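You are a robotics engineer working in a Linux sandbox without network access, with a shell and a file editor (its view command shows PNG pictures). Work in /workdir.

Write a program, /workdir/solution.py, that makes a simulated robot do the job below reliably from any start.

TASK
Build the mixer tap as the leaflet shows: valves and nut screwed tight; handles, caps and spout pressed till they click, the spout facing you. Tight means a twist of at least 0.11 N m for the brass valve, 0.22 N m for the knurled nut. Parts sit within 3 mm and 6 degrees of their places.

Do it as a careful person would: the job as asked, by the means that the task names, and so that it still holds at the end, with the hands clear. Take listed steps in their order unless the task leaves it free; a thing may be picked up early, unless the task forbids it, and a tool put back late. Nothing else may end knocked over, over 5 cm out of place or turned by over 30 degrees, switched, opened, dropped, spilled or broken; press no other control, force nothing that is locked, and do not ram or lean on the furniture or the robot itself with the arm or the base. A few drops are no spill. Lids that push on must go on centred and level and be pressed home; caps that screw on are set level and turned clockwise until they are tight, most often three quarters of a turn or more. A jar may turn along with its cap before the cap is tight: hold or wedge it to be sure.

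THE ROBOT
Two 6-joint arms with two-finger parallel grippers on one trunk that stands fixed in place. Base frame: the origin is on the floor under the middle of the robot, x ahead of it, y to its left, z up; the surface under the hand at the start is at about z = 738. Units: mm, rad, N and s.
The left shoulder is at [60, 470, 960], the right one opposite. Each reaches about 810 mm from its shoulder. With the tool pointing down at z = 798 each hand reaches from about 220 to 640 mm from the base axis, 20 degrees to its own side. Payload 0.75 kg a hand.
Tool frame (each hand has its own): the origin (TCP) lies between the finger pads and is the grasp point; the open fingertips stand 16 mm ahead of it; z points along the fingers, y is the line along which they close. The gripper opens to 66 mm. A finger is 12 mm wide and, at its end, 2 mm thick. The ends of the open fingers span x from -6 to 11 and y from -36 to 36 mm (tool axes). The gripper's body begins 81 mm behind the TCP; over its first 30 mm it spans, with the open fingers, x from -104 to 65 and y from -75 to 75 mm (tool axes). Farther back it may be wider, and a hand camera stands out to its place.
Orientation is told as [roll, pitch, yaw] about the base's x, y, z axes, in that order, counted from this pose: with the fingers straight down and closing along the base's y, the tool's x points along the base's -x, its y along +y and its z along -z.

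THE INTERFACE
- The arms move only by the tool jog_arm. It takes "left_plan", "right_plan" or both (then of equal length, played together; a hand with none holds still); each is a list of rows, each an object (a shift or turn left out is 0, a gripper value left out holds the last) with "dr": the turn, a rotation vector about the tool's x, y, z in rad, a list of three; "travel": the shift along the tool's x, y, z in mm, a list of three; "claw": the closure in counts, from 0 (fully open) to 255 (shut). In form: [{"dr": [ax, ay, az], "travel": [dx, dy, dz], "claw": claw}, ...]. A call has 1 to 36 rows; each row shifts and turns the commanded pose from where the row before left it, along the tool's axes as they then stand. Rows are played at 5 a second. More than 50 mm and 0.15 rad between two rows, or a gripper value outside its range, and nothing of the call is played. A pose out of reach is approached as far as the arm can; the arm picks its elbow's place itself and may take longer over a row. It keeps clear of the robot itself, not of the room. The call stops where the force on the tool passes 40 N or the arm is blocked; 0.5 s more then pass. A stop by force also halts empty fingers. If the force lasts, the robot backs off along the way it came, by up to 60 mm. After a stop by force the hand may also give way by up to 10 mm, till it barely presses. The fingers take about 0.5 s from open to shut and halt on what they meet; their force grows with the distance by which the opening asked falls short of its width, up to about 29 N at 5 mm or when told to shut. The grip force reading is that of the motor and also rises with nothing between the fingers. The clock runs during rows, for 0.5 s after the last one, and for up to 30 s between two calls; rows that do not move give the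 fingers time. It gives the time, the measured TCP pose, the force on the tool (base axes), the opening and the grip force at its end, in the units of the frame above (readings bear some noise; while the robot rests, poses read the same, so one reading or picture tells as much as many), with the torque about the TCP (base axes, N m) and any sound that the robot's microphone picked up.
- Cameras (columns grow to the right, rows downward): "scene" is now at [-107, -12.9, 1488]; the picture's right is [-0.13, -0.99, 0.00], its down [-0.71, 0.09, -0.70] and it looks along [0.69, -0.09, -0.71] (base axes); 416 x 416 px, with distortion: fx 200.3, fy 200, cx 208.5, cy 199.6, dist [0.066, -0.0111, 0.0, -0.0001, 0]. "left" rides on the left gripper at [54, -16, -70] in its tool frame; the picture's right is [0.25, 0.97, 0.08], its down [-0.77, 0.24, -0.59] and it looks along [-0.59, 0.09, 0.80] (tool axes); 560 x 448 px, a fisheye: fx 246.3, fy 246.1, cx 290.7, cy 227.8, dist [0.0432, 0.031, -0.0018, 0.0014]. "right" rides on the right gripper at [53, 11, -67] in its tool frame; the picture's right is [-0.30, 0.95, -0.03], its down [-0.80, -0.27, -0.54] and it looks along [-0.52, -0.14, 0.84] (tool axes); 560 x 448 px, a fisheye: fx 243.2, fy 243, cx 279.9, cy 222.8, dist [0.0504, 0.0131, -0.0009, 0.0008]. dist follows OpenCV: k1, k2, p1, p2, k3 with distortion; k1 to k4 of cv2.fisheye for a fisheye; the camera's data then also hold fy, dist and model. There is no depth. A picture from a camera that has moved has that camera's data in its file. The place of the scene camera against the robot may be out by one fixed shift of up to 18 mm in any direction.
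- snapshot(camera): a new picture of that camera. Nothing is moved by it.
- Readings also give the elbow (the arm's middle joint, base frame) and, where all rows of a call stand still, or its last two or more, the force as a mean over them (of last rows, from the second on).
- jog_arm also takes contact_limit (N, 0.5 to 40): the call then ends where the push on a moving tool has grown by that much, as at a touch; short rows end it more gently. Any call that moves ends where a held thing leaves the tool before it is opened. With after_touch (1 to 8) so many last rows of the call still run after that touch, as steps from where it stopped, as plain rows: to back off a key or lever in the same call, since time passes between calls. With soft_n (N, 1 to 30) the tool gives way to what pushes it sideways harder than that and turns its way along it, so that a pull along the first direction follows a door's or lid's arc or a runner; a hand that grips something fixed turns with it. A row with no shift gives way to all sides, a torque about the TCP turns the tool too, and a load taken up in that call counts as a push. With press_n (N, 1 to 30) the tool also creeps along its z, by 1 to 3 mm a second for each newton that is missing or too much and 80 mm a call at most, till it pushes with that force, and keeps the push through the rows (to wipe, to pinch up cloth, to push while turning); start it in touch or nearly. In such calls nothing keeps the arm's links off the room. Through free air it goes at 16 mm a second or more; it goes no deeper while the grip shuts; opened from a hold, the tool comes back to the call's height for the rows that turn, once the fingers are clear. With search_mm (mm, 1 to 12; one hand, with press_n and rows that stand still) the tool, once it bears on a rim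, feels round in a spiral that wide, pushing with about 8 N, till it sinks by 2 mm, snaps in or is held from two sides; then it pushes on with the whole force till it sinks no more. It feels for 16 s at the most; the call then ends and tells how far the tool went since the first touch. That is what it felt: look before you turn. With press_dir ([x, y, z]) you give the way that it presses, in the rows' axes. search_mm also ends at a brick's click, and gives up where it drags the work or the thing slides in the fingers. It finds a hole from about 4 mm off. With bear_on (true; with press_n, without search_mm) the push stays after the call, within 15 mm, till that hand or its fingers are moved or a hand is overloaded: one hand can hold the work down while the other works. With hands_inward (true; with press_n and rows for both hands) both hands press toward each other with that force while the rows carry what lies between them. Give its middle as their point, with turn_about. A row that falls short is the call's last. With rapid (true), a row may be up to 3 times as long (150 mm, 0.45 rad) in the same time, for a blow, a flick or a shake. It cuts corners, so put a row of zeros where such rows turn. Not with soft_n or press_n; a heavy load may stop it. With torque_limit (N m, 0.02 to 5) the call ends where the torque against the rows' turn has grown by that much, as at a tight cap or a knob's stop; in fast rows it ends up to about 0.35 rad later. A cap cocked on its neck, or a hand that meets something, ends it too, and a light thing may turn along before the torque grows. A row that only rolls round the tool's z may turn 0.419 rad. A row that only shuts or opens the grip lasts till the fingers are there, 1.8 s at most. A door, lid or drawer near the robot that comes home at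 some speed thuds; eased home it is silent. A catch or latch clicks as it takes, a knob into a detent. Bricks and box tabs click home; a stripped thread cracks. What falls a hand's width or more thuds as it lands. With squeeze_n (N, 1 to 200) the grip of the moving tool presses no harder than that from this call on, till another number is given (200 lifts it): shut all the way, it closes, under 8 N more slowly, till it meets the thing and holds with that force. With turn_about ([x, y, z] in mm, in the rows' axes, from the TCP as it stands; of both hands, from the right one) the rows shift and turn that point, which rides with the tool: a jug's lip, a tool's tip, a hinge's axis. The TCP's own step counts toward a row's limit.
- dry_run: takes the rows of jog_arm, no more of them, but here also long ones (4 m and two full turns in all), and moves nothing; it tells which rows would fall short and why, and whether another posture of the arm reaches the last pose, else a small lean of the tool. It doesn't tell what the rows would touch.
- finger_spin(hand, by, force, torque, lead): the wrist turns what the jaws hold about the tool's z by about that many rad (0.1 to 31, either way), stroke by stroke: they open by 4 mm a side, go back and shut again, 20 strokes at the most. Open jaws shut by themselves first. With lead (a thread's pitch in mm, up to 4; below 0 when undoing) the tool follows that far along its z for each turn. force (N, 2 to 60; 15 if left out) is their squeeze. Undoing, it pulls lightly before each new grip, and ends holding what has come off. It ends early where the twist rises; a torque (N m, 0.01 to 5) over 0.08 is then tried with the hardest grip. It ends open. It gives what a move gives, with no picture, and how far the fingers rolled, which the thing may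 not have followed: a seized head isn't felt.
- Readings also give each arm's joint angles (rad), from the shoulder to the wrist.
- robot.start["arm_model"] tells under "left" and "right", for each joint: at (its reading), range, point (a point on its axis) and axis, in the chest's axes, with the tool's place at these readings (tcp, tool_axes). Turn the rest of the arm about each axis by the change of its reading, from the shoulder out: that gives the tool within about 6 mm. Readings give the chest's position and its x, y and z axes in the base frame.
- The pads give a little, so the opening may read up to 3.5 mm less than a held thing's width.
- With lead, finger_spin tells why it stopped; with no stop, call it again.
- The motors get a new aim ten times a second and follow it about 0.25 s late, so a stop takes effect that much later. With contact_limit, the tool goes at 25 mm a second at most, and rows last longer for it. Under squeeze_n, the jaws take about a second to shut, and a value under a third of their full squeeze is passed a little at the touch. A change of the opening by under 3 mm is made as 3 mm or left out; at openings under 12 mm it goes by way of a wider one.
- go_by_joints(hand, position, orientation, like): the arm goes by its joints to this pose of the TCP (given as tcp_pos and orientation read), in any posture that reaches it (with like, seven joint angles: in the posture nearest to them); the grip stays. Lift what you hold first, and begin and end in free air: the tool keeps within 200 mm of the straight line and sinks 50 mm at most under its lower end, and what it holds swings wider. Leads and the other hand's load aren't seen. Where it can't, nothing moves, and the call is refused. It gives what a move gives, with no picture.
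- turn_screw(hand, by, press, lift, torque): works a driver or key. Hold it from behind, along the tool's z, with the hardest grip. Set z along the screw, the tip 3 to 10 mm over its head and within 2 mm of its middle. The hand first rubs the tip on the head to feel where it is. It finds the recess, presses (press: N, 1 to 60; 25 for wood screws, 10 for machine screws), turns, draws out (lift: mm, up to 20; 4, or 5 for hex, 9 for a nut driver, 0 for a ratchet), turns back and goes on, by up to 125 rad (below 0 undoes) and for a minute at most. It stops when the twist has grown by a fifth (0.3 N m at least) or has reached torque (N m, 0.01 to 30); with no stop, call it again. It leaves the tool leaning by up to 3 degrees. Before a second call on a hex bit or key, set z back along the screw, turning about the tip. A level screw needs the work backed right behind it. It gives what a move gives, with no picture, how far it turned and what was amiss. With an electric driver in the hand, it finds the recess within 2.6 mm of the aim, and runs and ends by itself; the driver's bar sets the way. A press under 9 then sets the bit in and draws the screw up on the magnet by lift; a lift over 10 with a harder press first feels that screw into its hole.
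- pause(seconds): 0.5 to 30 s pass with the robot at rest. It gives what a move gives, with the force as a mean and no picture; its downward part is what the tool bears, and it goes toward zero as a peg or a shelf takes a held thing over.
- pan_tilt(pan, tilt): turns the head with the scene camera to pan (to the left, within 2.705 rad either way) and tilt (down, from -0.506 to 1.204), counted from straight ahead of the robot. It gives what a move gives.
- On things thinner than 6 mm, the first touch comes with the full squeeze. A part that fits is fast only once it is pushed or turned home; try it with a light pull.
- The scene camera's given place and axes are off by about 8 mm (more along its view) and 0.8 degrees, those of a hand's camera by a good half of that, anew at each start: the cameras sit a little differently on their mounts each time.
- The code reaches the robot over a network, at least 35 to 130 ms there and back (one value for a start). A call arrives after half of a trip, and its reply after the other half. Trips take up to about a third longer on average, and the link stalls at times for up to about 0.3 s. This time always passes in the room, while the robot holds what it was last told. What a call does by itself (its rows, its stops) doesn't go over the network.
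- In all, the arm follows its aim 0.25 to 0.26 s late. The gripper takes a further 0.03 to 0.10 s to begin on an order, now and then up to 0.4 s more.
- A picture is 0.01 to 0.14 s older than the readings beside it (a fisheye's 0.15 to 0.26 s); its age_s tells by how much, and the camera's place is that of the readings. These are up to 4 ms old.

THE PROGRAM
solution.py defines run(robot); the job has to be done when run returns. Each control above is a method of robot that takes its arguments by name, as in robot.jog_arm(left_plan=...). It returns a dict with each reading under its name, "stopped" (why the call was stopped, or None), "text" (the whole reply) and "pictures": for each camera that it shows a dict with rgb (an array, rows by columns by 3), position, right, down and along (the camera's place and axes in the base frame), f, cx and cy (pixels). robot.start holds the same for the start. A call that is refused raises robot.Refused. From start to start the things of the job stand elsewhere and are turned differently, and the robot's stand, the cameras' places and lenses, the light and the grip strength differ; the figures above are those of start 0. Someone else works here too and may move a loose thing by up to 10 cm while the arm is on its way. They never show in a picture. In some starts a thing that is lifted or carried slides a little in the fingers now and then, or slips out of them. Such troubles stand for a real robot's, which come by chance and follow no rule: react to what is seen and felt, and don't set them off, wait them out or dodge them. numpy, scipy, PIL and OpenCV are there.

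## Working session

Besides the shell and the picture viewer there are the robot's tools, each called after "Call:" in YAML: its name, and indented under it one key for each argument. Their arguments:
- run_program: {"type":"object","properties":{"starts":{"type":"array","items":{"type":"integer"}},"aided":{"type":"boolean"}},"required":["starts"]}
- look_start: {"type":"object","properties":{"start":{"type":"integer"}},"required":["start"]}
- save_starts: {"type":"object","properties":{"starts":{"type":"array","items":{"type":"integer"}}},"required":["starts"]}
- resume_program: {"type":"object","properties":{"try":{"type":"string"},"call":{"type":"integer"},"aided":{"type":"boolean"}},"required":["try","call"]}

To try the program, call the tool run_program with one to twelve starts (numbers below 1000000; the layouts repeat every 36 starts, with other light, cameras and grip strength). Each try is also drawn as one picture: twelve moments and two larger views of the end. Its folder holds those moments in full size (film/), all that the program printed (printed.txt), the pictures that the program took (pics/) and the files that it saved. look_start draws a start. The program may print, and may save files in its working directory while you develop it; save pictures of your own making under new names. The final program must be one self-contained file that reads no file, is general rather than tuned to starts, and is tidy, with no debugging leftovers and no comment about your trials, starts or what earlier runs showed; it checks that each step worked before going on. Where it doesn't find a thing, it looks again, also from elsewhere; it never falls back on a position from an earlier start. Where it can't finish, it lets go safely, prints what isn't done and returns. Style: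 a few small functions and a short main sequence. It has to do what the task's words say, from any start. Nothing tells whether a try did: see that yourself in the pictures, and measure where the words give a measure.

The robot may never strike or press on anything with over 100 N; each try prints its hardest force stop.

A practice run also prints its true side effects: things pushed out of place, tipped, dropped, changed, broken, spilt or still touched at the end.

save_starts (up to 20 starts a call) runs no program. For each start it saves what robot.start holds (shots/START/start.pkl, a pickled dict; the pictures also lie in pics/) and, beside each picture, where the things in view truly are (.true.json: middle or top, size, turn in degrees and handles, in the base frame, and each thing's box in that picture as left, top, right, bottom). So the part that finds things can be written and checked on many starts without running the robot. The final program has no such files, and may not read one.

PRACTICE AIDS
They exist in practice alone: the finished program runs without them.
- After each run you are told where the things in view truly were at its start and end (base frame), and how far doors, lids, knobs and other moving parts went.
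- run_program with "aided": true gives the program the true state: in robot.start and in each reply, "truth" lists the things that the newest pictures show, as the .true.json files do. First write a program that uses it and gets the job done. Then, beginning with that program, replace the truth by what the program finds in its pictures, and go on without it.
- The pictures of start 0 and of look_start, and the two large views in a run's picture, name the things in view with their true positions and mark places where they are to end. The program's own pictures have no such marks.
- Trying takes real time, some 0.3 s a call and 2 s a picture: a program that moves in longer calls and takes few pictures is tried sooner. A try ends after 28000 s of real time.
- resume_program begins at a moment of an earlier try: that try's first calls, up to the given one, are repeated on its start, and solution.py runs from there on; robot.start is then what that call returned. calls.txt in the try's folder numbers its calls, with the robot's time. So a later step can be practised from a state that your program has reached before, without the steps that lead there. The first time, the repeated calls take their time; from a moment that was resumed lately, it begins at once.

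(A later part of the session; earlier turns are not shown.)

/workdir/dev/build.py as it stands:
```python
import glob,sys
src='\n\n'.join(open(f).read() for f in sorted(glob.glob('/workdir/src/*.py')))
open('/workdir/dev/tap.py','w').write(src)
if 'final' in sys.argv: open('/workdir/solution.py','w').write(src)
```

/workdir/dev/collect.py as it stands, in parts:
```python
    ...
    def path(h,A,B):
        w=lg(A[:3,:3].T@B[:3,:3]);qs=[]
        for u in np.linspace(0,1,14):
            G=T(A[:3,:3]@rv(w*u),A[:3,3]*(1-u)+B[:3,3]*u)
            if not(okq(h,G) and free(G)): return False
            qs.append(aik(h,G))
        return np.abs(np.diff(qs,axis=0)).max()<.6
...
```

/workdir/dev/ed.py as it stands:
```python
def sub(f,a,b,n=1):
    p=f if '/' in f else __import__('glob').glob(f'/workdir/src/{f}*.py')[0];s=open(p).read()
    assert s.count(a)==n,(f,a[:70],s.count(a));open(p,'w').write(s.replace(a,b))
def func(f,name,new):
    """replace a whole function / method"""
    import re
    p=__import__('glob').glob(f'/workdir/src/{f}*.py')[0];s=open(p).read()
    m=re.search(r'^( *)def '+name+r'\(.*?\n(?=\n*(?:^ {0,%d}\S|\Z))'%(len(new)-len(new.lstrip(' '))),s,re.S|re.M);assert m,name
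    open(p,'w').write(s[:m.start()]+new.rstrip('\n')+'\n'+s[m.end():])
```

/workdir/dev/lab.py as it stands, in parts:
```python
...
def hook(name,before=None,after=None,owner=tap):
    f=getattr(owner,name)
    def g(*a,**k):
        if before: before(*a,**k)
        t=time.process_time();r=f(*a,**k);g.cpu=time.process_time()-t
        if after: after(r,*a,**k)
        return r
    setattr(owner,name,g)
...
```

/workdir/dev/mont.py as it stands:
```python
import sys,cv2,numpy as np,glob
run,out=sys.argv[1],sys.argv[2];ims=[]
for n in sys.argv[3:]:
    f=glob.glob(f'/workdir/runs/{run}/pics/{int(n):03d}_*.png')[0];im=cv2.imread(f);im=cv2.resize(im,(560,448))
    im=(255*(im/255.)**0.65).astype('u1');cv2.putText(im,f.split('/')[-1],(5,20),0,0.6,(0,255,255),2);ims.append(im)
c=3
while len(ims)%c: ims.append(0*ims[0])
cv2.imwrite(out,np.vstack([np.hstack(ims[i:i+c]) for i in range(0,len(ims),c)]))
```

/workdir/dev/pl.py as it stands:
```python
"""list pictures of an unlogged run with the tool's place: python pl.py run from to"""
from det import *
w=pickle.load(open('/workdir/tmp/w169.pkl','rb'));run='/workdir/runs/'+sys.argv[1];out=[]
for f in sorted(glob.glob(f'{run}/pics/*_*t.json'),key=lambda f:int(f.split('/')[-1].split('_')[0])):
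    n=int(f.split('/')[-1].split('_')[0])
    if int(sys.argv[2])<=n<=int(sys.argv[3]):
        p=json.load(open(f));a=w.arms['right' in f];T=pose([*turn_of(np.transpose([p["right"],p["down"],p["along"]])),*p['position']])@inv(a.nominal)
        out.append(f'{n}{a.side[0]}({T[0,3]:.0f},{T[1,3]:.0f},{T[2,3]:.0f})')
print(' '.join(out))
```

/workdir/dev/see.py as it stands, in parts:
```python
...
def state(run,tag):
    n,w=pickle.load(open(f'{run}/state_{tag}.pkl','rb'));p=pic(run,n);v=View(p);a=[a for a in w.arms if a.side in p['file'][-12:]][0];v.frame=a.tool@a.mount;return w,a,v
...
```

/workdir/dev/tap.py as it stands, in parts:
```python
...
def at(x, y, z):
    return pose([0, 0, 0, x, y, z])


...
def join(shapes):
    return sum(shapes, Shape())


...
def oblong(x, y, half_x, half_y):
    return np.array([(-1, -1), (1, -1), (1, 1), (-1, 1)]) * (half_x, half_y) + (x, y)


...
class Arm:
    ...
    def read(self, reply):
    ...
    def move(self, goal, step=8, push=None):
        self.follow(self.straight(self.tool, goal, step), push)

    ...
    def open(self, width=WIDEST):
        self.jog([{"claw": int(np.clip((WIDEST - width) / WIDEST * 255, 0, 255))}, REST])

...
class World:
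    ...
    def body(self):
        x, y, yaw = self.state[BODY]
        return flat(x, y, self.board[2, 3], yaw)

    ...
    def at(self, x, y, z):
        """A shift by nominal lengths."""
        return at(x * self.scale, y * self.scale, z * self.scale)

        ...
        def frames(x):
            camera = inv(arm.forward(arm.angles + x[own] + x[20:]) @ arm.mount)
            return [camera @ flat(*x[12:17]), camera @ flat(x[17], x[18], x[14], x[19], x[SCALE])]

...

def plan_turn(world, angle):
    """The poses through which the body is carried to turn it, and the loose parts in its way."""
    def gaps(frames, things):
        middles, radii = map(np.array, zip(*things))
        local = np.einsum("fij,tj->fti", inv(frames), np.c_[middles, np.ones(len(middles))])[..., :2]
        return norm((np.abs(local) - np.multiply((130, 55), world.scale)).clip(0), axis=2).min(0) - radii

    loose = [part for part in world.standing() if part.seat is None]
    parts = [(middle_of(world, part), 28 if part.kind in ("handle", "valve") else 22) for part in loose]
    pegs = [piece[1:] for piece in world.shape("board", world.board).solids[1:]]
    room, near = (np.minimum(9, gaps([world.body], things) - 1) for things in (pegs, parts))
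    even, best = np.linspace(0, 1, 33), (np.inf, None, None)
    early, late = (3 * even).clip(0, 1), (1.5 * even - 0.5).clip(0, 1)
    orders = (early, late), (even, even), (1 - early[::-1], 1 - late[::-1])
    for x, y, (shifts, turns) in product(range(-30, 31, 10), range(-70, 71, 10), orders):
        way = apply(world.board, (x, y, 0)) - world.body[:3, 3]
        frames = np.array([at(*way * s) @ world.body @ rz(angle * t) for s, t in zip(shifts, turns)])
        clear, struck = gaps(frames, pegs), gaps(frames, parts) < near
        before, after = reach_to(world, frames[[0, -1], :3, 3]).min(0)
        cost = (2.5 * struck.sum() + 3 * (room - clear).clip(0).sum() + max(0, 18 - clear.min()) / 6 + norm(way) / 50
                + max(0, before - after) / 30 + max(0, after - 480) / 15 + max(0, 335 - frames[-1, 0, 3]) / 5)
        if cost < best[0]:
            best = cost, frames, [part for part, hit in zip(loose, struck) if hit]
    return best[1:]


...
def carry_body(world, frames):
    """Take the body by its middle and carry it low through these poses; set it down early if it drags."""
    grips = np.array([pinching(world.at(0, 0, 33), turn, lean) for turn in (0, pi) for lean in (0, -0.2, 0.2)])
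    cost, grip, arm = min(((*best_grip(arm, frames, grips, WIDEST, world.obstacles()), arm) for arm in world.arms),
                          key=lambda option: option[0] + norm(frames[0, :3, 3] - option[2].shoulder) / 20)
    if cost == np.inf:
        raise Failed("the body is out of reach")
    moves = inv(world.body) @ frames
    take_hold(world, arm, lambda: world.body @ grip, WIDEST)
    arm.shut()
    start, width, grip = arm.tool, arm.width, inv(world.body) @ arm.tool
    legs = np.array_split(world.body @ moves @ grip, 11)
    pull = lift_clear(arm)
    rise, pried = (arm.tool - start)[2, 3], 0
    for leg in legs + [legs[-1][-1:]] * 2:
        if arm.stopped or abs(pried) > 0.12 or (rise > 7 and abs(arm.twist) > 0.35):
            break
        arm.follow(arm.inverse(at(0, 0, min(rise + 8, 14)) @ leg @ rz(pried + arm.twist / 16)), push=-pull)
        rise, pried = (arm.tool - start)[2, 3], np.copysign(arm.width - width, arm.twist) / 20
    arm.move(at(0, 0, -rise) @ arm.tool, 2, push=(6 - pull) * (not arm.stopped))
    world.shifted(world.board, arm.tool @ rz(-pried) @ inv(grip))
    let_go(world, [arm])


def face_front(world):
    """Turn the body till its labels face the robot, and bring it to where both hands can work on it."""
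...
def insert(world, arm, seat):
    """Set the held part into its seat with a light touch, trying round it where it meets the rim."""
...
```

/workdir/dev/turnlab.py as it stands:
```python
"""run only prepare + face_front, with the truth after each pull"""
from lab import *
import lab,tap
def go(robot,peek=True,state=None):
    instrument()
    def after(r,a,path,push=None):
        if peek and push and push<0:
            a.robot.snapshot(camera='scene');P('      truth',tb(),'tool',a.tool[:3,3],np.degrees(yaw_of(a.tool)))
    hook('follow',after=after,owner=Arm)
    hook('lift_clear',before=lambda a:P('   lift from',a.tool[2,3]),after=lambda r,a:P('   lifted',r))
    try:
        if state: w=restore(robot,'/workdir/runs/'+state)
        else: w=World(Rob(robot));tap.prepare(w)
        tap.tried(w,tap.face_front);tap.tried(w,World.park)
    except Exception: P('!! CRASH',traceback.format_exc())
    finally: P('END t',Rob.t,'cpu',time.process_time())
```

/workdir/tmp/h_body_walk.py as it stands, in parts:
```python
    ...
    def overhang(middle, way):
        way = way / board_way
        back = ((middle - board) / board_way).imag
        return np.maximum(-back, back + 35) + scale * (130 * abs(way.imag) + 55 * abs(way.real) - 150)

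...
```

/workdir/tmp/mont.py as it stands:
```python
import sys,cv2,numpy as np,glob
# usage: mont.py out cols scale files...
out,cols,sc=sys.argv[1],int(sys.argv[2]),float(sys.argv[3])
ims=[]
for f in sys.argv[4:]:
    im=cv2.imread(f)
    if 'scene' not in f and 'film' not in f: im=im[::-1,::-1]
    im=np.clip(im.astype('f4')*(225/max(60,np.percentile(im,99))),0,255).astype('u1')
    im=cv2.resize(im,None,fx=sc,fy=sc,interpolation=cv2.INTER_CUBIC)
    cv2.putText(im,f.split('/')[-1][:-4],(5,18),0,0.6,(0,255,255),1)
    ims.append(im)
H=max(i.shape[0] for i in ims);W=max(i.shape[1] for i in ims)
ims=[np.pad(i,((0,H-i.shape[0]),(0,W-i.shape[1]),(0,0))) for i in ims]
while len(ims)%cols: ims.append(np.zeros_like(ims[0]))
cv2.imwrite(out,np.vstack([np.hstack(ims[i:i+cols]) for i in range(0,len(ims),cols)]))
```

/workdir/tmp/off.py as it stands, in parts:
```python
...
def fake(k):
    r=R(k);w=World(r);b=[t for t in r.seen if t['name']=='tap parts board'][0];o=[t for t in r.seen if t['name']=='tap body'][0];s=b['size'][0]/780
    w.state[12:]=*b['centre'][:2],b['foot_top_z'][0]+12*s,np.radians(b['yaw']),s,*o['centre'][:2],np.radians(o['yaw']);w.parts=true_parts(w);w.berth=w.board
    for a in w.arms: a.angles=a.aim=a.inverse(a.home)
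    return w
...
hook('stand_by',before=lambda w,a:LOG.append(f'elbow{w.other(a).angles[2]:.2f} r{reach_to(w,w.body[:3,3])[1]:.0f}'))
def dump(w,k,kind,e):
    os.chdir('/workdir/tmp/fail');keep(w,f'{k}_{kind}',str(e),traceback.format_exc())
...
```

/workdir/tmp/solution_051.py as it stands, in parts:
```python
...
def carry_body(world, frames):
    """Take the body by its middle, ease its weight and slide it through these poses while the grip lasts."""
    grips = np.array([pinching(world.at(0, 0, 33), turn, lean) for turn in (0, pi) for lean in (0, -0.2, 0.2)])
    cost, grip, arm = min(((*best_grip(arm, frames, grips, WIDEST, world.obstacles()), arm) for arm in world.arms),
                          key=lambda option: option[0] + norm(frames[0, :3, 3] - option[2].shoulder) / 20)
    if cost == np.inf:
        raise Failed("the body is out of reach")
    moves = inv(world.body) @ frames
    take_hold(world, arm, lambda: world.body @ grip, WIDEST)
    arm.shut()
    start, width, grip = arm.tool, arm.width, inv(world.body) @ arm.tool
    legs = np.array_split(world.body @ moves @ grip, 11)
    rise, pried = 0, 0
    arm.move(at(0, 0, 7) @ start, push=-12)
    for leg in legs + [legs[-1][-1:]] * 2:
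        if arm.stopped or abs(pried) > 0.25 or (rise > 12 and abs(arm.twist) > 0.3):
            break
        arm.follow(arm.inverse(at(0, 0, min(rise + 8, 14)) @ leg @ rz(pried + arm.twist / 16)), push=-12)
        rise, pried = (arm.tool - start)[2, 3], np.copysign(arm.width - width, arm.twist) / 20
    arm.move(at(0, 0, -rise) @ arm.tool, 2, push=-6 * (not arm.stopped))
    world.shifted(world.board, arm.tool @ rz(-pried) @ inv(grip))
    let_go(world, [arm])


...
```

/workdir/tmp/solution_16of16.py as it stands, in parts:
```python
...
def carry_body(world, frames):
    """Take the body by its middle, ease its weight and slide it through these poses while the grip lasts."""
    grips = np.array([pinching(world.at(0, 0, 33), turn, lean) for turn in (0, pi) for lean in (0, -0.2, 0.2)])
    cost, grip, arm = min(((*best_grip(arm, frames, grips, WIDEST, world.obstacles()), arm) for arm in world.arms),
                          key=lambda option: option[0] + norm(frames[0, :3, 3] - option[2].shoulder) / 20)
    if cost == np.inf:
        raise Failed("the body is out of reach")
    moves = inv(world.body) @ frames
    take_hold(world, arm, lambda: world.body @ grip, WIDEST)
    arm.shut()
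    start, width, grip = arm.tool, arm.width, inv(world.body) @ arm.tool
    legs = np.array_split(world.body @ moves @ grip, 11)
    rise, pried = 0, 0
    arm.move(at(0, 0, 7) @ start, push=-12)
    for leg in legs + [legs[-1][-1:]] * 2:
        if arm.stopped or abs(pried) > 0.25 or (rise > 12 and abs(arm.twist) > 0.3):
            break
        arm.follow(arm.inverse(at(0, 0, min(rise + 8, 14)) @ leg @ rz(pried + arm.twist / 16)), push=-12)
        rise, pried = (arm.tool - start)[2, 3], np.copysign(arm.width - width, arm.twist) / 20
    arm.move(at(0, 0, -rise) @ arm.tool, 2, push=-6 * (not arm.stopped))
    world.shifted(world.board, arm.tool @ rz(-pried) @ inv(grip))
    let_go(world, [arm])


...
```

```bash
cd /workdir && export OMP_NUM_THREADS=1 OPENBLAS_NUM_THREADS=1 && sed -n '/lift from/,$p' runs/053_start226/out.txt | cut -c1-170; cp tmp/src_16of16/h_body.py src/h_body.py && python dev/build.py && cmp dev/tap.py tmp/solution_051.py && echo reverted && sed -i "/lift_clear/d" dev/turnlab.py && python - <<'E'
s=open('/workdir/tmp/off.py').read()
s=s[:s.index('def dump')]+'''
def over(w,F):
    c=np.c_[oblong(0,0,130,55)*w.scale,np.zeros(4),np.ones(4)]
    return (np.abs((inv(w.board)@F@c.T)[:,1]).max(1)-150*w.scale).clip(0)
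hook('carry_body',before=lambda w,f:LOG.append('OV(%.0f,%.0f,%.0f)'%(over(w,f)[0],over(w,f).max(),over(w,f)[-1])))
def one(k):
    global LOG;LOG=[];w=fake(k);t=time.process_time()
    try: tap.face_front(w);LOG.append(f'yaw{np.degrees(w.state[19]):.0f} at{w.body[:2,3].round().astype(int).tolist()}')
    except Failed as e: LOG.append(f'FAIL({e})')
    return f'{k} '+' '.join(l[:3] if '/' in l else 'SL' if l[:2]=='SL' else l for l in LOG if l!='>')
if __name__=='__main__':
    from multiprocessing import Pool
    for l in Pool(2).imap(one,[int(a) for a in sys.argv[1:]] or range(36)): print(l,flush=True)
'''
open('/workdir/tmp/offturn.py','w').write(s)
E
time python tmp/offturn.py | tee tmp/offturn_old.txt
```

```text
[126]    lift from 786.81
[127]    pull -12 [ -1.5  -1.  -26.3] -0.04 50.4 [0.3 0.4] 789.51
[128]    pull -12 [  4.    4.2 -26.3] 0.01 50.4 [-1.5 -0.9] 789.52
[129]    pull -14 [  3.1   1.4 -26. ] -0.02 50.4 [-1.3 -0.8] 789.52
[130]    pull -16 [  4.8   2.9 -25.9] -0.05 50.4 [0.1 0.3] 789.61
[131]    pull -18 [  4.3   3.6 -26.8] -0.03 50.4 [-0.2  0.1] 789.61
[132]    pull -20 [  5.2   4.7 -29.5] -0.05 50.4 [-0.2  0.1] 789.61
[132]    lifted 20
[133]    pull -20 [ 4.  -2.2  0.5] -0.28 30.7 [14.5  3.6] 820.04
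[134]    >> jog_arm stopped in row 16 (right hand): the held thing left the tool
[134]    pull -14 [1.6 2.1 0.8] -0.04 0.0 [19.2  3.4] 817.41
[140]    locate failed
[140] !! Trouble: the board is not where it was.
[143] END t 277.1 cpu 64.99
reverted
0 SL OV(0,0,0) T17m3r425 yaw-90 at[410, -228]
1 SL OV(57,61,0) T138m15r433 SL yaw-94 at[316, -87]
2 haL coR SL vaR OV(0,9,0) T50m15r433 yaw-90 at[422, -233]
3 vaR coR OV(39,39,0) T100m106r491 SL yaw-90 at[398, -36]
4 haL SL yaw-84 at[425, -141]
5 SL yaw-84 at[389, -38]
6 haL SL OV(0,32,0) T138m12r434 OV(0,0,0) T26m0r434 yaw-90 at[339, -137]
7 SL yaw-92 at[393, -38]
8 SW vaR SL yaw-87 at[384, -41]
9 nuL vaR buL coR SL vaR OV(0,42,10) T138m21r450 OV(10,10,0) T22m0r450 yaw-90 at[444, -235]
10 SL coR OV(0,62,0) T82m91r423 yaw-90 at[326, -146]
11 SL vaR OV(21,32,0) T-81m45r444 buL SL yaw-90 at[360, -53]
12 SL OV(32,32,0) T31m11r425 yaw-90 at[338, -149]
13 yaw-88 at[381, 150]
14 SL OV(30,32,0) T-96m9r456 yaw-90 at[414, -183]
15 yaw-94 at[439, 186]
16 nuL SL coR coR OV(6,6,0) T90m28r423 buL SL yaw-90 at[401, -135]
17 haL coL SL haL OV(15,62,17) T-138m14r482 OV(17,17,0) T-16m0r482 yaw-90 at[459, 200]
18 nuL SL yaw-97 at[375, -41]
19 buL SL buR OV(0,0,0) T19m9r434 yaw-90 at[405, -206]
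20 nuL SL yaw-83 at[399, -45]
21 SL OV(7,7,0) T-86m22r454 yaw-90 at[425, 200]
22 haR OV(22,29,0) T85m38r530 yaw-90 at[454, -138]
23 yaw-86 at[402, -37]
24 SL nuL OV(4,52,0) T80m93r453 yaw-90 at[337, 112]
25 SL yaw-83 at[381, -36]
26 haL SL yaw-98 at[400, 38]
27 haL SL OV(0,0,0) T16m18r441 yaw-90 at[421, -217]
28 SL OV(17,17,0) T-120m57r433 buL SL yaw-90 at[378, -39]
29 SL OV(11,11,0) T11m23r439 yaw-90 at[340, -132]
30 SL vaR OV(25,32,0) T79m9r438 yaw-90 at[449, -269]
31 SL OV(1,2,0) T104m4r429 nuL SL yaw-90 at[383, -43]
32 SL coR OV(0,51,33) T138m5r477 OV(33,33,0) T36m0r477 yaw-90 at[488, -259]
33 SL OV(19,23,0) T-95m55r457 SL yaw-90 at[408, 146]
34 SL OV(58,61,0) T-94m20r441 SL yaw-90 at[328, -78]
35 SL OV(33,61,0) T94m28r427 yaw-90 at[340, -147]
real	3m57.856s
user	7m38.891s
sys	0m0.498s
```

```bash
cd /workdir && export OMP_NUM_THREADS=1 OPENBLAS_NUM_THREADS=1 && python - <<'E'
import sys;sys.path.insert(0,'dev')
from ed import *
sub('h_','''def plan_turn(world, angle):
''','''def overhang(world, frames):
    """How far the body's corners get past the board's edge in these poses. There they may sag and catch on it."""
    corners = np.c_[oblong(0, 0, 130, 55) * world.scale, np.zeros(4), np.ones(4)]
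    return max(0, np.abs((inv(world.board) @ frames @ corners.T)[:, 1]).max() - 150 * world.scale)


def plan_turn(world, angle):
''')
sub('h_','''max(0, 335 - frames[-1, 0, 3]) / 5)
''','''max(0, 335 - frames[-1, 0, 3]) / 5
                + overhang(world, frames) / 12)
''')
sub('h_','''    moves = inv(world.body) @ frames
''','''    moves, most_pried = inv(world.body) @ frames, 0.1 if overhang(world, frames) > 12 else 0.25
''')
sub('h_','abs(pried) > 0.25 or','abs(pried) > most_pried or')
E
python dev/build.py && python tmp/offturn.py 0 1 2 3 6 9 10 11 12 14 16 17 19 21 22 24 27 28 29 30 31 32 33 34 35 | tee tmp/offturn_new.txt; python dev/pl.py 053_start226 140 180
```

```text
0 SL OV(0,0,0) T17m3r425 yaw-90 at[410, -228]
1 SL OV(57,57,0) T138m25r440 SL yaw-94 at[336, -66]
2 haL coR SL vaR OV(0,0,0) T50m15r433 yaw-90 at[422, -233]
3 vaR coR OV(39,39,0) T100m106r491 SL yaw-90 at[398, -36]
6 haL SL OV(0,2,0) T138m41r455 OV(0,0,0) T26m0r455 yaw-90 at[369, -136]
9 nuL vaR buL coR SL nuR vaR OV(0,2,0) T138m20r433 OV(0,0,0) T22m0r415 SL yaw-90 at[400, -38]
10 SL vaR vaR OV(0,2,0) T82m58r470 yaw-90 at[407, -152]
11 SL vaR OV(21,32,0) T-81m45r444 buL SL yaw-90 at[360, -53]
12 SL OV(32,32,0) T31m11r425 yaw-90 at[338, -149]
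14 SL OV(30,32,0) T-96m9r456 yaw-90 at[414, -183]
16 nuL SL coR coR OV(6,6,0) T90m28r423 buL SL yaw-90 at[401, -135]
17 haL coL SL haL OV(15,62,17) T-138m14r482 OV(17,17,0) T-16m0r482 yaw-90 at[459, 200]
19 buL SL buR OV(0,0,0) T19m9r434 yaw-90 at[405, -206]
21 SL OV(7,7,0) T-86m22r454 yaw-90 at[425, 200]
22 haR OV(22,22,0) T85m35r530 yaw-90 at[434, -137]
24 SL nuL vaL OV(4,12,0) T80m71r474 yaw-90 at[378, 119]
27 haL SL OV(0,0,0) T16m18r441 yaw-90 at[421, -217]
28 SL OV(17,17,0) T-120m57r433 buL SL yaw-90 at[378, -39]
29 SL OV(11,11,0) T11m23r439 yaw-90 at[340, -132]
30 SL vaR OV(25,26,0) T79m9r438 yaw-90 at[449, -269]
31 SL OV(1,2,0) T104m4r429 nuL SL yaw-90 at[383, -43]
32 SL coR OV(0,41,23) T138m36r481 OV(23,23,0) T36m0r481 yaw-90 at[477, -230]
33 SL OV(19,23,0) T-95m55r457 SL yaw-90 at[408, 146]
34 SL OV(58,58,0) T-94m23r448 SL yaw-90 at[328, -78]
35 SL OV(33,45,0) T94m22r433 yaw-90 at[350, -148]
147r(411,-200,860) 167r(424,-185,900)
```

```bash
cd /workdir && python dev/mont.py 053_start226 tmp/m.png 147 167; ls runs/053_start226/*.pkl; cat dev/see.py | head -70
```

```text
runs/053_start226/state_100.pkl
runs/053_start226/state_104.pkl
runs/053_start226/state_106.pkl
runs/053_start226/state_112.pkl
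runs/053_start226/state_119.pkl
runs/053_start226/state_74.pkl
runs/053_start226/state_survey74.pkl
import json,glob,pickle
from tap import *;from plot import grid,panel
np.set_printoptions(precision=2,suppress=True,linewidth=190)
def pic(run,call):
    """picture taken at (or last before) this call"""
    calls=[l.split() for l in open(f'{run}/calls.txt') if l[0].isdigit()];later=sum(int(c[0])>call and c[-1]=='snapshot' for c in calls)
    F=sorted(glob.glob(f'{run}/pics/*.png'),key=lambda f:int(f.split('/')[-1].split('_')[0]));f=F[-1-later]
    p=json.load(open(f[:-3]+'json'));p['rgb']=cv2.imread(f)[...,::-1].copy();p['file']=f;return p
def crop(v,target,half=40,n=400,pts=(),up=(0,0,1)):
    d=np.array(target)-v.eye;L=norm(d);z=d/L;x=np.cross(z,up);x/=norm(x);y=np.cross(z,x)
    g=(np.arange(n)+.5)/n*2*half-half;Q=np.array(target)+g[None,:,None]*x+g[:,None,None]*y
    im=sample(v.lens['rgb'],v.project(apply(inv(v.frame),Q)),cv2.INTER_CUBIC)[...,::-1]
    im=np.clip(im*(225/np.percentile(v.lens['rgb'],97)),0,255).astype('u1').copy()
    for k,Pt in enumerate(pts):
        u=np.reshape(Pt,(-1,3))-v.eye;u=u/(u@z)[:,None]*L
        for a in (np.c_[u@x,u@y]+half)/(2*half)*n-.5:
            if np.abs(a).max()<3000: cv2.circle(im,tuple(np.round(a*4).astype(int)),4,[(0,255,0),(0,0,255),(255,0,255),(255,255,0)][k%4],-1,cv2.LINE_AA,2)
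    return im
def label(im,t): cv2.putText(im,str(t),(3,13),0,.42,(0,0,0),3);cv2.putText(im,str(t),(3,13),0,.42,(0,255,255),1,cv2.LINE_AA);return im
def dots(w,v,kind,F,others=Shape()):
    M=F@scaled(w.scale);return apply(M,v.outline(SHAPES[kind],M,others)[:,0])
def state(run,tag):
    n,w=pickle.load(open(f'{run}/state_{tag}.pkl','rb'));p=pic(run,n);v=View(p);a=[a for a in w.arms if a.side in p['file'][-12:]][0];v.frame=a.tool@a.mount;return w,a,v
def top(w,title='',k=.5):
    im=np.full((300,560,3),255,'u1');c=w.board[:2,3];Q=lambda p:(int(280-(p[1]-c[1])*k),int(160-(p[0]-c[0])*k))
    poly=lambda F,pts,col:cv2.polylines(im,[np.array([Q(p) for p in apply(F@scaled(w.scale),[(*a,0) for a in pts])])],True,col,1)
    for a in w.arms:
        for r in (555,600): cv2.circle(im,Q(a.shoulder),int(r*k),(220,220,255),1)
    poly(w.board,oblong(0,0,390,150),(100,160,200));poly(w.body,oblong(0,0,130,55),(0,0,0));poly(w.body,oblong(-80,-42,25,9),(0,0,255));poly(w.board,oblong(0,187,350,2),(180,180,180))
    for _,m,r in w.shape('board',w.board).solids[1:]: cv2.circle(im,Q(m),int(r*k),(100,160,200),1)
    for p in w.standing():
        if p.seat is None:
            for e in w.shape(p.kind,p.frame).edges[::3,0]: im[np.clip(Q(e)[1],0,299),np.clip(Q(e)[0],0,559)]=(0,120,0)
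            cv2.putText(im,p.kind[:2],Q(p.frame[:3,3]+[25,15,0]),0,.35,(200,0,0),1)
    for a in w.arms:
        for e in apply(a.tool,w.load_points(a)): cv2.circle(im,Q(e),0,(200,0,200),1)
    cv2.rectangle(im,(0,0),(559,299),(0,0,0));cv2.putText(im,title,(3,13),0,.42,(0,0,0),1);return im
def load_survey(f):
    n,w,V,parts,seen=pickle.load(open(f,'rb'));views=[]
    for l,F,c in V:
        v=View(l);v.frame=F;v.cover=c;views.append(v)
    w.berth=w.board if getattr(w,"berth",None) is None else w.berth
    for p in w.parts+(parts or []): p.colour='chrome' if p.kind=='spout' else getattr(p,'colour',None) or {'valve':'brass','cap':'red' if getattr(p,'red',0) else 'blue'}.get(p.kind,'grey')
    return w,views,parts,seen
```

View /workdir/tmp/m.png

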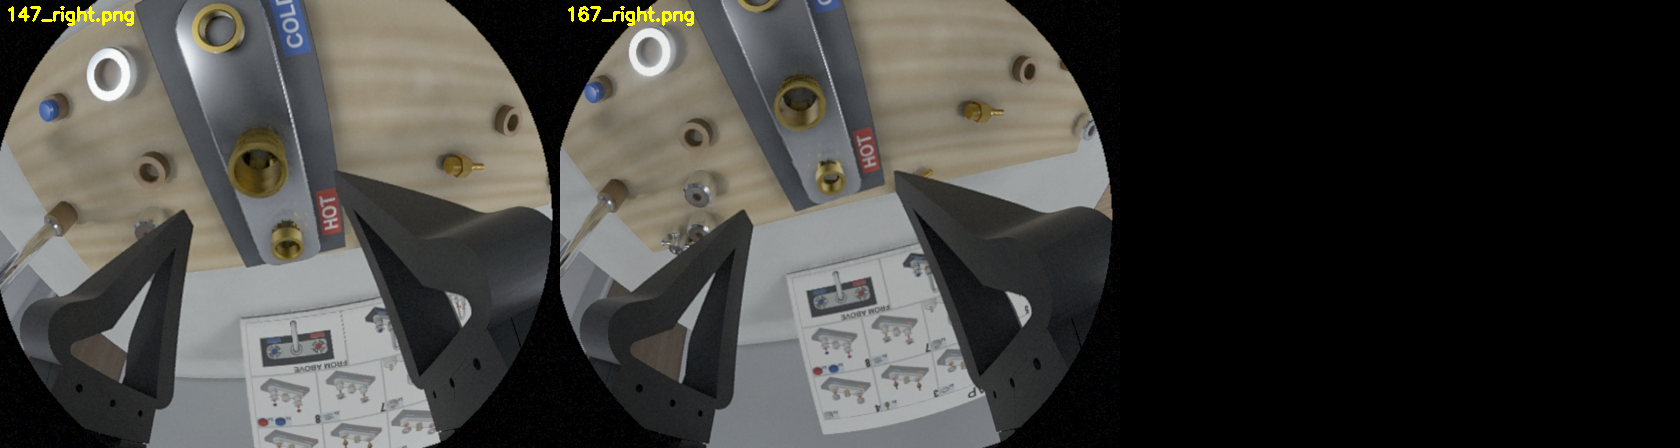

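```bash
cd /workdir && python - <<'E'
import sys;sys.path.insert(0,'dev')
from ed import *
sub('h_','    rise, pried = 0, 0\n','    rise, pried, held = 0, 0, True\n')
sub('h_','if arm.stopped or abs(pried) > most_pried','if arm.stopped or not held or abs(pried) > most_pried')
sub('h_','''        rise, pried = (arm.tool - start)[2, 3], np.copysign(arm.width - width, arm.twist) / 20
    arm.move(at(0, 0, -rise) @ arm.tool, 2, push=-6 * (not arm.stopped))
''','''        rise, held = (arm.tool - start)[2, 3], arm.width > width - 3
        pried = held * np.copysign(arm.width - width, arm.twist) / 20
    if held:
        arm.move(at(0, 0, -rise) @ arm.tool, 2, push=-6 * (not arm.stopped))
''')
E
python dev/build.py && diff dev/tap.py tmp/solution_051.py; sed -i 's/tap.tried(w,tap.face_front);/tap.persist(w,tap.face_front);tap.persist(w,tap.put_back);/' dev/turnlab.py && cat > solution.py <<'E'
import sys;sys.path.insert(0,'/workdir/dev')
import turnlab
def run(robot): turnlab.go(robot,peek=False)
E
```

```text
1638,1643d1637
< def overhang(world, frames):
<     """How far the body's corners get past the board's edge in these poses. There they may sag and catch on it."""
<     corners = np.c_[oblong(0, 0, 130, 55) * world.scale, np.zeros(4), np.ones(4)]
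<     return max(0, np.abs((inv(world.board) @ frames @ corners.T)[:, 1]).max() - 150 * world.scale)
< 
< 
1664,1665c1658
<                 + max(0, before - after) / 30 + max(0, after - 480) / 15 + max(0, 335 - frames[-1, 0, 3]) / 5
<                 + overhang(world, frames) / 12)
---
>                 + max(0, before - after) / 30 + max(0, after - 480) / 15 + max(0, 335 - frames[-1, 0, 3]) / 5)
1678c1671
<     moves, most_pried = inv(world.body) @ frames, 0.1 if overhang(world, frames) > 12 else 0.25
---
>     moves = inv(world.body) @ frames
1683c1676
<     rise, pried, held = 0, 0, True
---
>     rise, pried = 0, 0
1686c1679
<         if arm.stopped or not held or abs(pried) > most_pried or (rise > 12 and abs(arm.twist) > 0.3):
---
>         if arm.stopped or abs(pried) > 0.25 or (rise > 12 and abs(arm.twist) > 0.3):
1689,1692c1682,1683
<         rise, held = (arm.tool - start)[2, 3], arm.width > width - 3
<         pried = held * np.copysign(arm.width - width, arm.twist) / 20
<     if held:
<         arm.move(at(0, 0, -rise) @ arm.tool, 2, push=-6 * (not arm.stopped))
---
>         rise, pried = (arm.tool - start)[2, 3], np.copysign(arm.width - width, arm.twist) / 20
>     arm.move(at(0, 0, -rise) @ arm.tool, 2, push=-6 * (not arm.stopped))
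```

Call:
run_program:
  starts: [226,154,104,114,168,117]
  aided: true

```text
start 226: the program ran to its end; ended at 445 s after 201 calls; force stops 0; side effects: none; picture: runs/054_start226/film.png
truly, at the start (base frame, mm): tap body middle [441.0, -176.0, 783.0], turned -172.0 degrees; trim ring middle [345.0, 72.0, 755.0], turned -87.0 degrees; valve cover middle [355.0, -46.0, 757.0], turned 154.0 degrees; trim ring middle [366.0, -282.0, 755.0], turned -87.0 degrees; valve cover middle [512.0, -299.0, 757.0], turned 29.0 degrees; nylon bush middle [305.0, 205.0, 757.0], turned 25.0 degrees; brass valve middle [482.0, 24.0, 754.0], turned 177.0 degrees; cross handle middle [390.0, 212.0, 755.0], turned -70.0 degrees; red cap middle [340.0, 147.0, 758.0], turned -87.0 degrees; brass valve middle [564.0, -61.0, 754.0], turned -150.0 degrees; cross handle middle [584.0, -382.0, 755.0], turned 154.0 degrees; blue cap middle [371.0, -357.0, 758.0], turned -87.0 degrees; knurled nut middle [506.0, 248.0, 755.0], turned 72.0 degrees; curved spout middle [435.0, -424.0, 831.0], turned -86.0 degrees; tap parts board middle [444.0, -100.0, 752.0], turned -87.0 degrees
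truly, at the end (base frame, mm): tap body middle [448.0, -131.0, 783.0], turned -90.0 degrees; trim ring middle [342.0, 66.0, 755.0], turned -87.0 degrees; valve cover middle [351.0, -53.0, 757.0], turned 153.0 degrees; trim ring middle [361.0, -289.0, 755.0], turned -87.0 degrees; valve cover middle [507.0, -307.0, 757.0], turned 29.0 degrees; nylon bush middle [304.0, 199.0, 757.0], turned 25.0 degrees; brass valve middle [324.0, -4.0, 754.0], turned 135.0 degrees; cross handle middle [389.0, 206.0, 755.0], turned -70.0 degrees; red cap middle [338.0, 141.0, 758.0], turned -87.0 degrees; brass valve middle [556.0, -333.0, 754.0], turned 179.0 degrees; cross handle middle [579.0, -390.0, 755.0], turned 154.0 degrees; blue cap middle [365.0, -364.0, 758.0], turned -87.0 degrees; knurled nut middle [505.0, 241.0, 755.0], turned 71.0 degrees; curved spout middle [428.0, -431.0, 831.0], turned -87.0 degrees; blue tray middle [441.0, 641.0, 752.0], turned -94.0 degrees

start 154: the program ran to its end; ended at 1374 s after 620 calls; force stops 0; side effects: none; picture: runs/054_start154/film.png
truly, at the start (base frame, mm): tap body middle [441.0, -176.0, 783.0], turned -172.0 degrees; trim ring middle [345.0, 72.0, 755.0], turned -87.0 degrees; valve cover middle [355.0, -46.0, 757.0], turned 154.0 degrees; trim ring middle [366.0, -282.0, 755.0], turned -87.0 degrees; valve cover middle [512.0, -299.0, 757.0], turned 29.0 degrees; nylon bush middle [305.0, 205.0, 757.0], turned 25.0 degrees; brass valve middle [482.0, 24.0, 754.0], turned 177.0 degrees; cross handle middle [390.0, 212.0, 755.0], turned -70.0 degrees; red cap middle [340.0, 147.0, 758.0], turned -87.0 degrees; brass valve middle [564.0, -61.0, 754.0], turned -150.0 degrees; cross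 handle middle [584.0, -382.0, 755.0], turned 154.0 degrees; blue cap middle [371.0, -357.0, 758.0], turned -87.0 degrees; knurled nut middle [506.0, 248.0, 755.0], turned 72.0 degrees; curved spout middle [435.0, -424.0, 831.0], turned -86.0 degrees; tap parts board middle [444.0, -100.0, 752.0], turned -87.0 degrees
truly, at the end (base frame, mm): tap body middle [439.0, -182.0, 783.0], turned -173.0 degrees; trim ring middle [346.0, 68.0, 755.0], turned -87.0 degrees; valve cover middle [355.0, -51.0, 757.0], turned 153.0 degrees; trim ring middle [364.0, -287.0, 755.0], turned -87.0 degrees; valve cover middle [510.0, -305.0, 757.0], turned 28.0 degrees; nylon bush middle [307.0, 201.0, 757.0], turned 25.0 degrees; brass valve middle [328.0, 0.0, 754.0], turned 135.0 degrees; cross handle middle [393.0, 207.0, 755.0], turned -71.0 degrees; red cap middle [342.0, 142.0, 758.0], turned -87.0 degrees; brass valve middle [563.0, -67.0, 754.0], turned -151.0 degrees; cross handle middle [582.0, -388.0, 755.0], turned 154.0 degrees; blue cap middle [368.0, -362.0, 758.0], turned -87.0 degrees; knurled nut middle [509.0, 242.0, 755.0], turned 71.0 degrees; curved spout middle [431.0, -429.0, 831.0], turned -87.0 degrees; blue tray middle [441.0, 641.0, 752.0], turned -94.0 degrees

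start 104: the program ran to its end; ended at 568 s after 306 calls; force stops 0; side effects: none; picture: runs/054_start104/film.png
truly, at the start (base frame, mm): tap body middle [579.0, -61.0, 801.0], turned 97.0 degrees; trim ring middle [418.0, 145.0, 771.0], turned -88.0 degrees; valve cover middle [550.0, 103.0, 772.0], turned -154.0 degrees; trim ring middle [435.0, -230.0, 771.0], turned -88.0 degrees; valve cover middle [616.0, -226.0, 772.0], turned 56.0 degrees; nylon bush middle [580.0, 173.0, 772.0], turned 61.0 degrees; brass valve middle [399.0, -72.0, 770.0], turned 85.0 degrees; cross handle middle [466.0, 270.0, 771.0], turned -176.0 degrees; red cap middle [415.0, 224.0, 773.0], turned -88.0 degrees; brass valve middle [383.0, -276.0, 770.0], turned -155.0 degrees; cross handle middle [405.0, -362.0, 771.0], turned 5.0 degrees; blue cap middle [438.0, -309.0, 773.0], turned -88.0 degrees; knurled nut middle [539.0, 325.0, 771.0], turned -57.0 degrees; curved spout middle [504.0, -380.0, 851.0], turned -88.0 degrees; tap parts board middle [520.0, -38.0, 768.0], turned -88.0 degrees
truly, at the end (base frame, mm): tap body middle [577.0, -67.0, 801.0], turned -90.0 degrees; trim ring middle [417.0, 136.0, 771.0], turned -87.0 degrees; valve cover middle [461.0, 91.0, 772.0], turned -148.0 degrees; trim ring middle [435.0, -239.0, 771.0], turned -87.0 degrees; valve cover middle [616.0, -234.0, 772.0], turned 56.0 degrees; nylon bush middle [579.0, 165.0, 772.0], turned 62.0 degrees; brass valve middle [399.0, -81.0, 770.0], turned 85.0 degrees; cross handle middle [464.0, 261.0, 771.0], turned -176.0 degrees; red cap middle [413.0, 215.0, 773.0], turned -87.0 degrees; brass valve middle [384.0, -286.0, 770.0], turned -154.0 degrees;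 cross handle middle [406.0, -371.0, 771.0], turned 5.0 degrees; blue cap middle [439.0, -318.0, 773.0], turned -87.0 degrees; knurled nut middle [536.0, 317.0, 771.0], turned -56.0 degrees; curved spout middle [506.0, -389.0, 851.0], turned -87.0 degrees

start 114: the program ran to its end; ended at 497 s after 255 calls; force stops 0; side effects: none; picture: runs/054_start114/film.png
truly, at the start (base frame, mm): tap body middle [397.0, -80.0, 781.0], turned 107.0 degrees; trim ring middle [355.0, 91.0, 753.0], turned -89.0 degrees; valve cover middle [546.0, 95.0, 755.0], turned 25.0 degrees; trim ring middle [364.0, -265.0, 753.0], turned -89.0 degrees; valve cover middle [432.0, -310.0, 755.0], turned -133.0 degrees; nylon bush middle [357.0, 202.0, 755.0], turned -51.0 degrees; brass valve middle [413.0, 134.0, 752.0], turned 141.0 degrees; cross handle middle [516.0, 295.0, 744.0], turned 148.0 degrees; red cap middle [353.0, 166.0, 755.0], turned -89.0 degrees; brass valve middle [584.0, -386.0, 752.0], turned 2.0 degrees; cross handle middle [486.0, 146.0, 753.0], turned -117.0 degrees; blue cap middle [366.0, -339.0, 755.0], turned -89.0 degrees; knurled nut middle [570.0, -296.0, 753.0], turned -60.0 degrees; curved spout middle [428.0, -408.0, 829.0], turned -88.0 degrees; tap parts board middle [448.0, -85.0, 750.0], turned -89.0 degrees; tap leaflet middle [755.0, 48.0, 863.0], turned -95.0 degrees
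truly, at the end (base frame, mm): tap body middle [432.0, -77.0, 781.0], turned -90.0 degrees; trim ring middle [351.0, 92.0, 753.0], turned -88.0 degrees; valve cover middle [542.0, 98.0, 755.0], turned 26.0 degrees; trim ring middle [362.0, -263.0, 753.0], turned -88.0 degrees; valve cover middle [430.0, -308.0, 755.0], turned -133.0 degrees; nylon bush middle [352.0, 204.0, 755.0], turned -51.0 degrees; brass valve middle [408.0, 136.0, 752.0], turned 141.0 degrees; cross handle middle [460.0, 235.0, 753.0], turned 92.0 degrees; red cap middle [349.0, 167.0, 755.0], turned -88.0 degrees; brass valve middle [584.0, -382.0, 752.0], turned 2.0 degrees; cross handle middle [533.0, 174.0, 753.0], turned -116.0 degrees; blue cap middle [365.0, -338.0, 755.0], turned -88.0 degrees; knurled nut middle [569.0, -293.0, 753.0], turned -59.0 degrees; curved spout middle [426.0, -406.0, 829.0], turned -88.0 degrees; blue tray middle [525.0, 704.0, 750.0], turned -84.0 degrees

start 168: the program ran to its end; ended at 412 s after 192 calls; force stops 0; side effects: none; picture: runs/054_start168/film.png
truly, at the start (base frame, mm): tap body middle [448.0, 24.0, 787.0], turned -170.0 degrees; trim ring middle [381.0, 115.0, 759.0], turned -94.0 degrees; valve cover middle [573.0, 270.0, 761.0], turned 5.0 degrees; trim ring middle [354.0, -236.0, 759.0], turned -94.0 degrees; valve cover middle [561.0, -213.0, 761.0], turned -14.0 degrees; nylon bush middle [537.0, 174.0, 761.0], turned 85.0 degrees; brass valve middle [537.0, -118.0, 758.0], turned -129.0 degrees; cross handle middle [422.0, 266.0, 759.0], turned 62.0 degrees; red cap middle [387.0, 189.0, 761.0], turned -94.0 degrees; brass valve middle [491.0, -183.0, 758.0], turned -131.0 degrees; cross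 handle middle [510.0, -326.0, 759.0], turned -139.0 degrees; blue cap middle [349.0, -310.0, 761.0], turned -94.0 degrees; knurled nut middle [460.0, -116.0, 759.0], turned 178.0 degrees; curved spout middle [402.0, -383.0, 834.0], turned -94.0 degrees; tap parts board middle [455.0, -67.0, 756.0], turned -94.0 degrees
truly, at the end (base frame, mm): tap body middle [436.0, -33.0, 787.0], turned -91.0 degrees; trim ring middle [382.0, 122.0, 759.0], turned -95.0 degrees; valve cover middle [575.0, 275.0, 761.0], turned 4.0 degrees; trim ring middle [352.0, -229.0, 759.0], turned -95.0 degrees; valve cover middle [559.0, -207.0, 761.0], turned -14.0 degrees; nylon bush middle [538.0, 180.0, 761.0], turned 85.0 degrees; brass valve middle [536.0, -113.0, 758.0], turned -130.0 degrees; cross handle middle [424.0, 273.0, 759.0], turned 62.0 degrees; red cap middle [388.0, 196.0, 761.0], turned -95.0 degrees; brass valve middle [506.0, 251.0, 758.0], turned 178.0 degrees; cross handle middle [507.0, -320.0, 759.0], turned -140.0 degrees; blue cap middle [346.0, -302.0, 761.0], turned -95.0 degrees; knurled nut middle [433.0, 155.0, 759.0], turned -166.0 degrees; curved spout middle [399.0, -376.0, 834.0], turned -95.0 degrees

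start 117: the program ran to its end; ended at 551 s after 263 calls; force stops 0; side effects: none; picture: runs/054_start117/film.png
truly, at the start (base frame, mm): tap body middle [499.0, -28.0, 792.0], turned 110.0 degrees; trim ring middle [371.0, 137.0, 764.0], turned -86.0 degrees; valve cover middle [521.0, 149.0, 765.0], turned -11.0 degrees; trim ring middle [393.0, -215.0, 764.0], turned -86.0 degrees; valve cover middle [314.0, -59.0, 759.0], turned -148.0 degrees; nylon bush middle [453.0, 354.0, 754.0], turned 122.0 degrees; brass valve middle [326.0, -104.0, 753.0], turned 139.0 degrees; cross handle middle [478.0, 227.0, 764.0], turned -154.0 degrees; red cap middle [366.0, 211.0, 766.0], turned -173.0 degrees; brass valve middle [350.0, -269.0, 762.0], turned -121.0 degrees; cross handle middle [587.0, -340.0, 764.0], turned 10.0 degrees; blue cap middle [398.0, -289.0, 766.0], turned -86.0 degrees; knurled nut middle [533.0, 352.0, 758.0], turned -147.0 degrees; curved spout middle [462.0, -355.0, 839.0], turned -86.0 degrees; tap parts board middle [470.0, -33.0, 760.0], turned -86.0 degrees
truly, at the end (base frame, mm): tap body middle [528.0, -58.0, 792.0], turned -90.0 degrees; trim ring middle [373.0, 131.0, 764.0], turned -87.0 degrees; valve cover middle [523.0, 142.0, 765.0], turned -11.0 degrees; trim ring middle [394.0, -221.0, 764.0], turned -87.0 degrees; valve cover middle [566.0, 197.0, 765.0], turned -22.0 degrees; nylon bush middle [359.0, 53.0, 765.0], turned 78.0 degrees; brass valve middle [369.0, -119.0, 762.0], turned -135.0 degrees; cross handle middle [551.0, 272.0, 764.0], turned -154.0 degrees; red cap middle [368.0, 205.0, 766.0], turned -173.0 degrees; brass valve middle [351.0, -275.0, 762.0], turned -122.0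 degrees; cross handle middle [587.0, -348.0, 764.0], turned 10.0 degrees; blue cap middle [398.0, -295.0, 766.0], turned -87.0 degrees; knurled nut middle [374.0, -26.0, 763.0], turned 93.0 degrees; curved spout middle [462.0, -361.0, 839.0], turned -87.0 degrees; blue tray middle [514.0, 717.0, 760.0], turned -74.0 degrees
```

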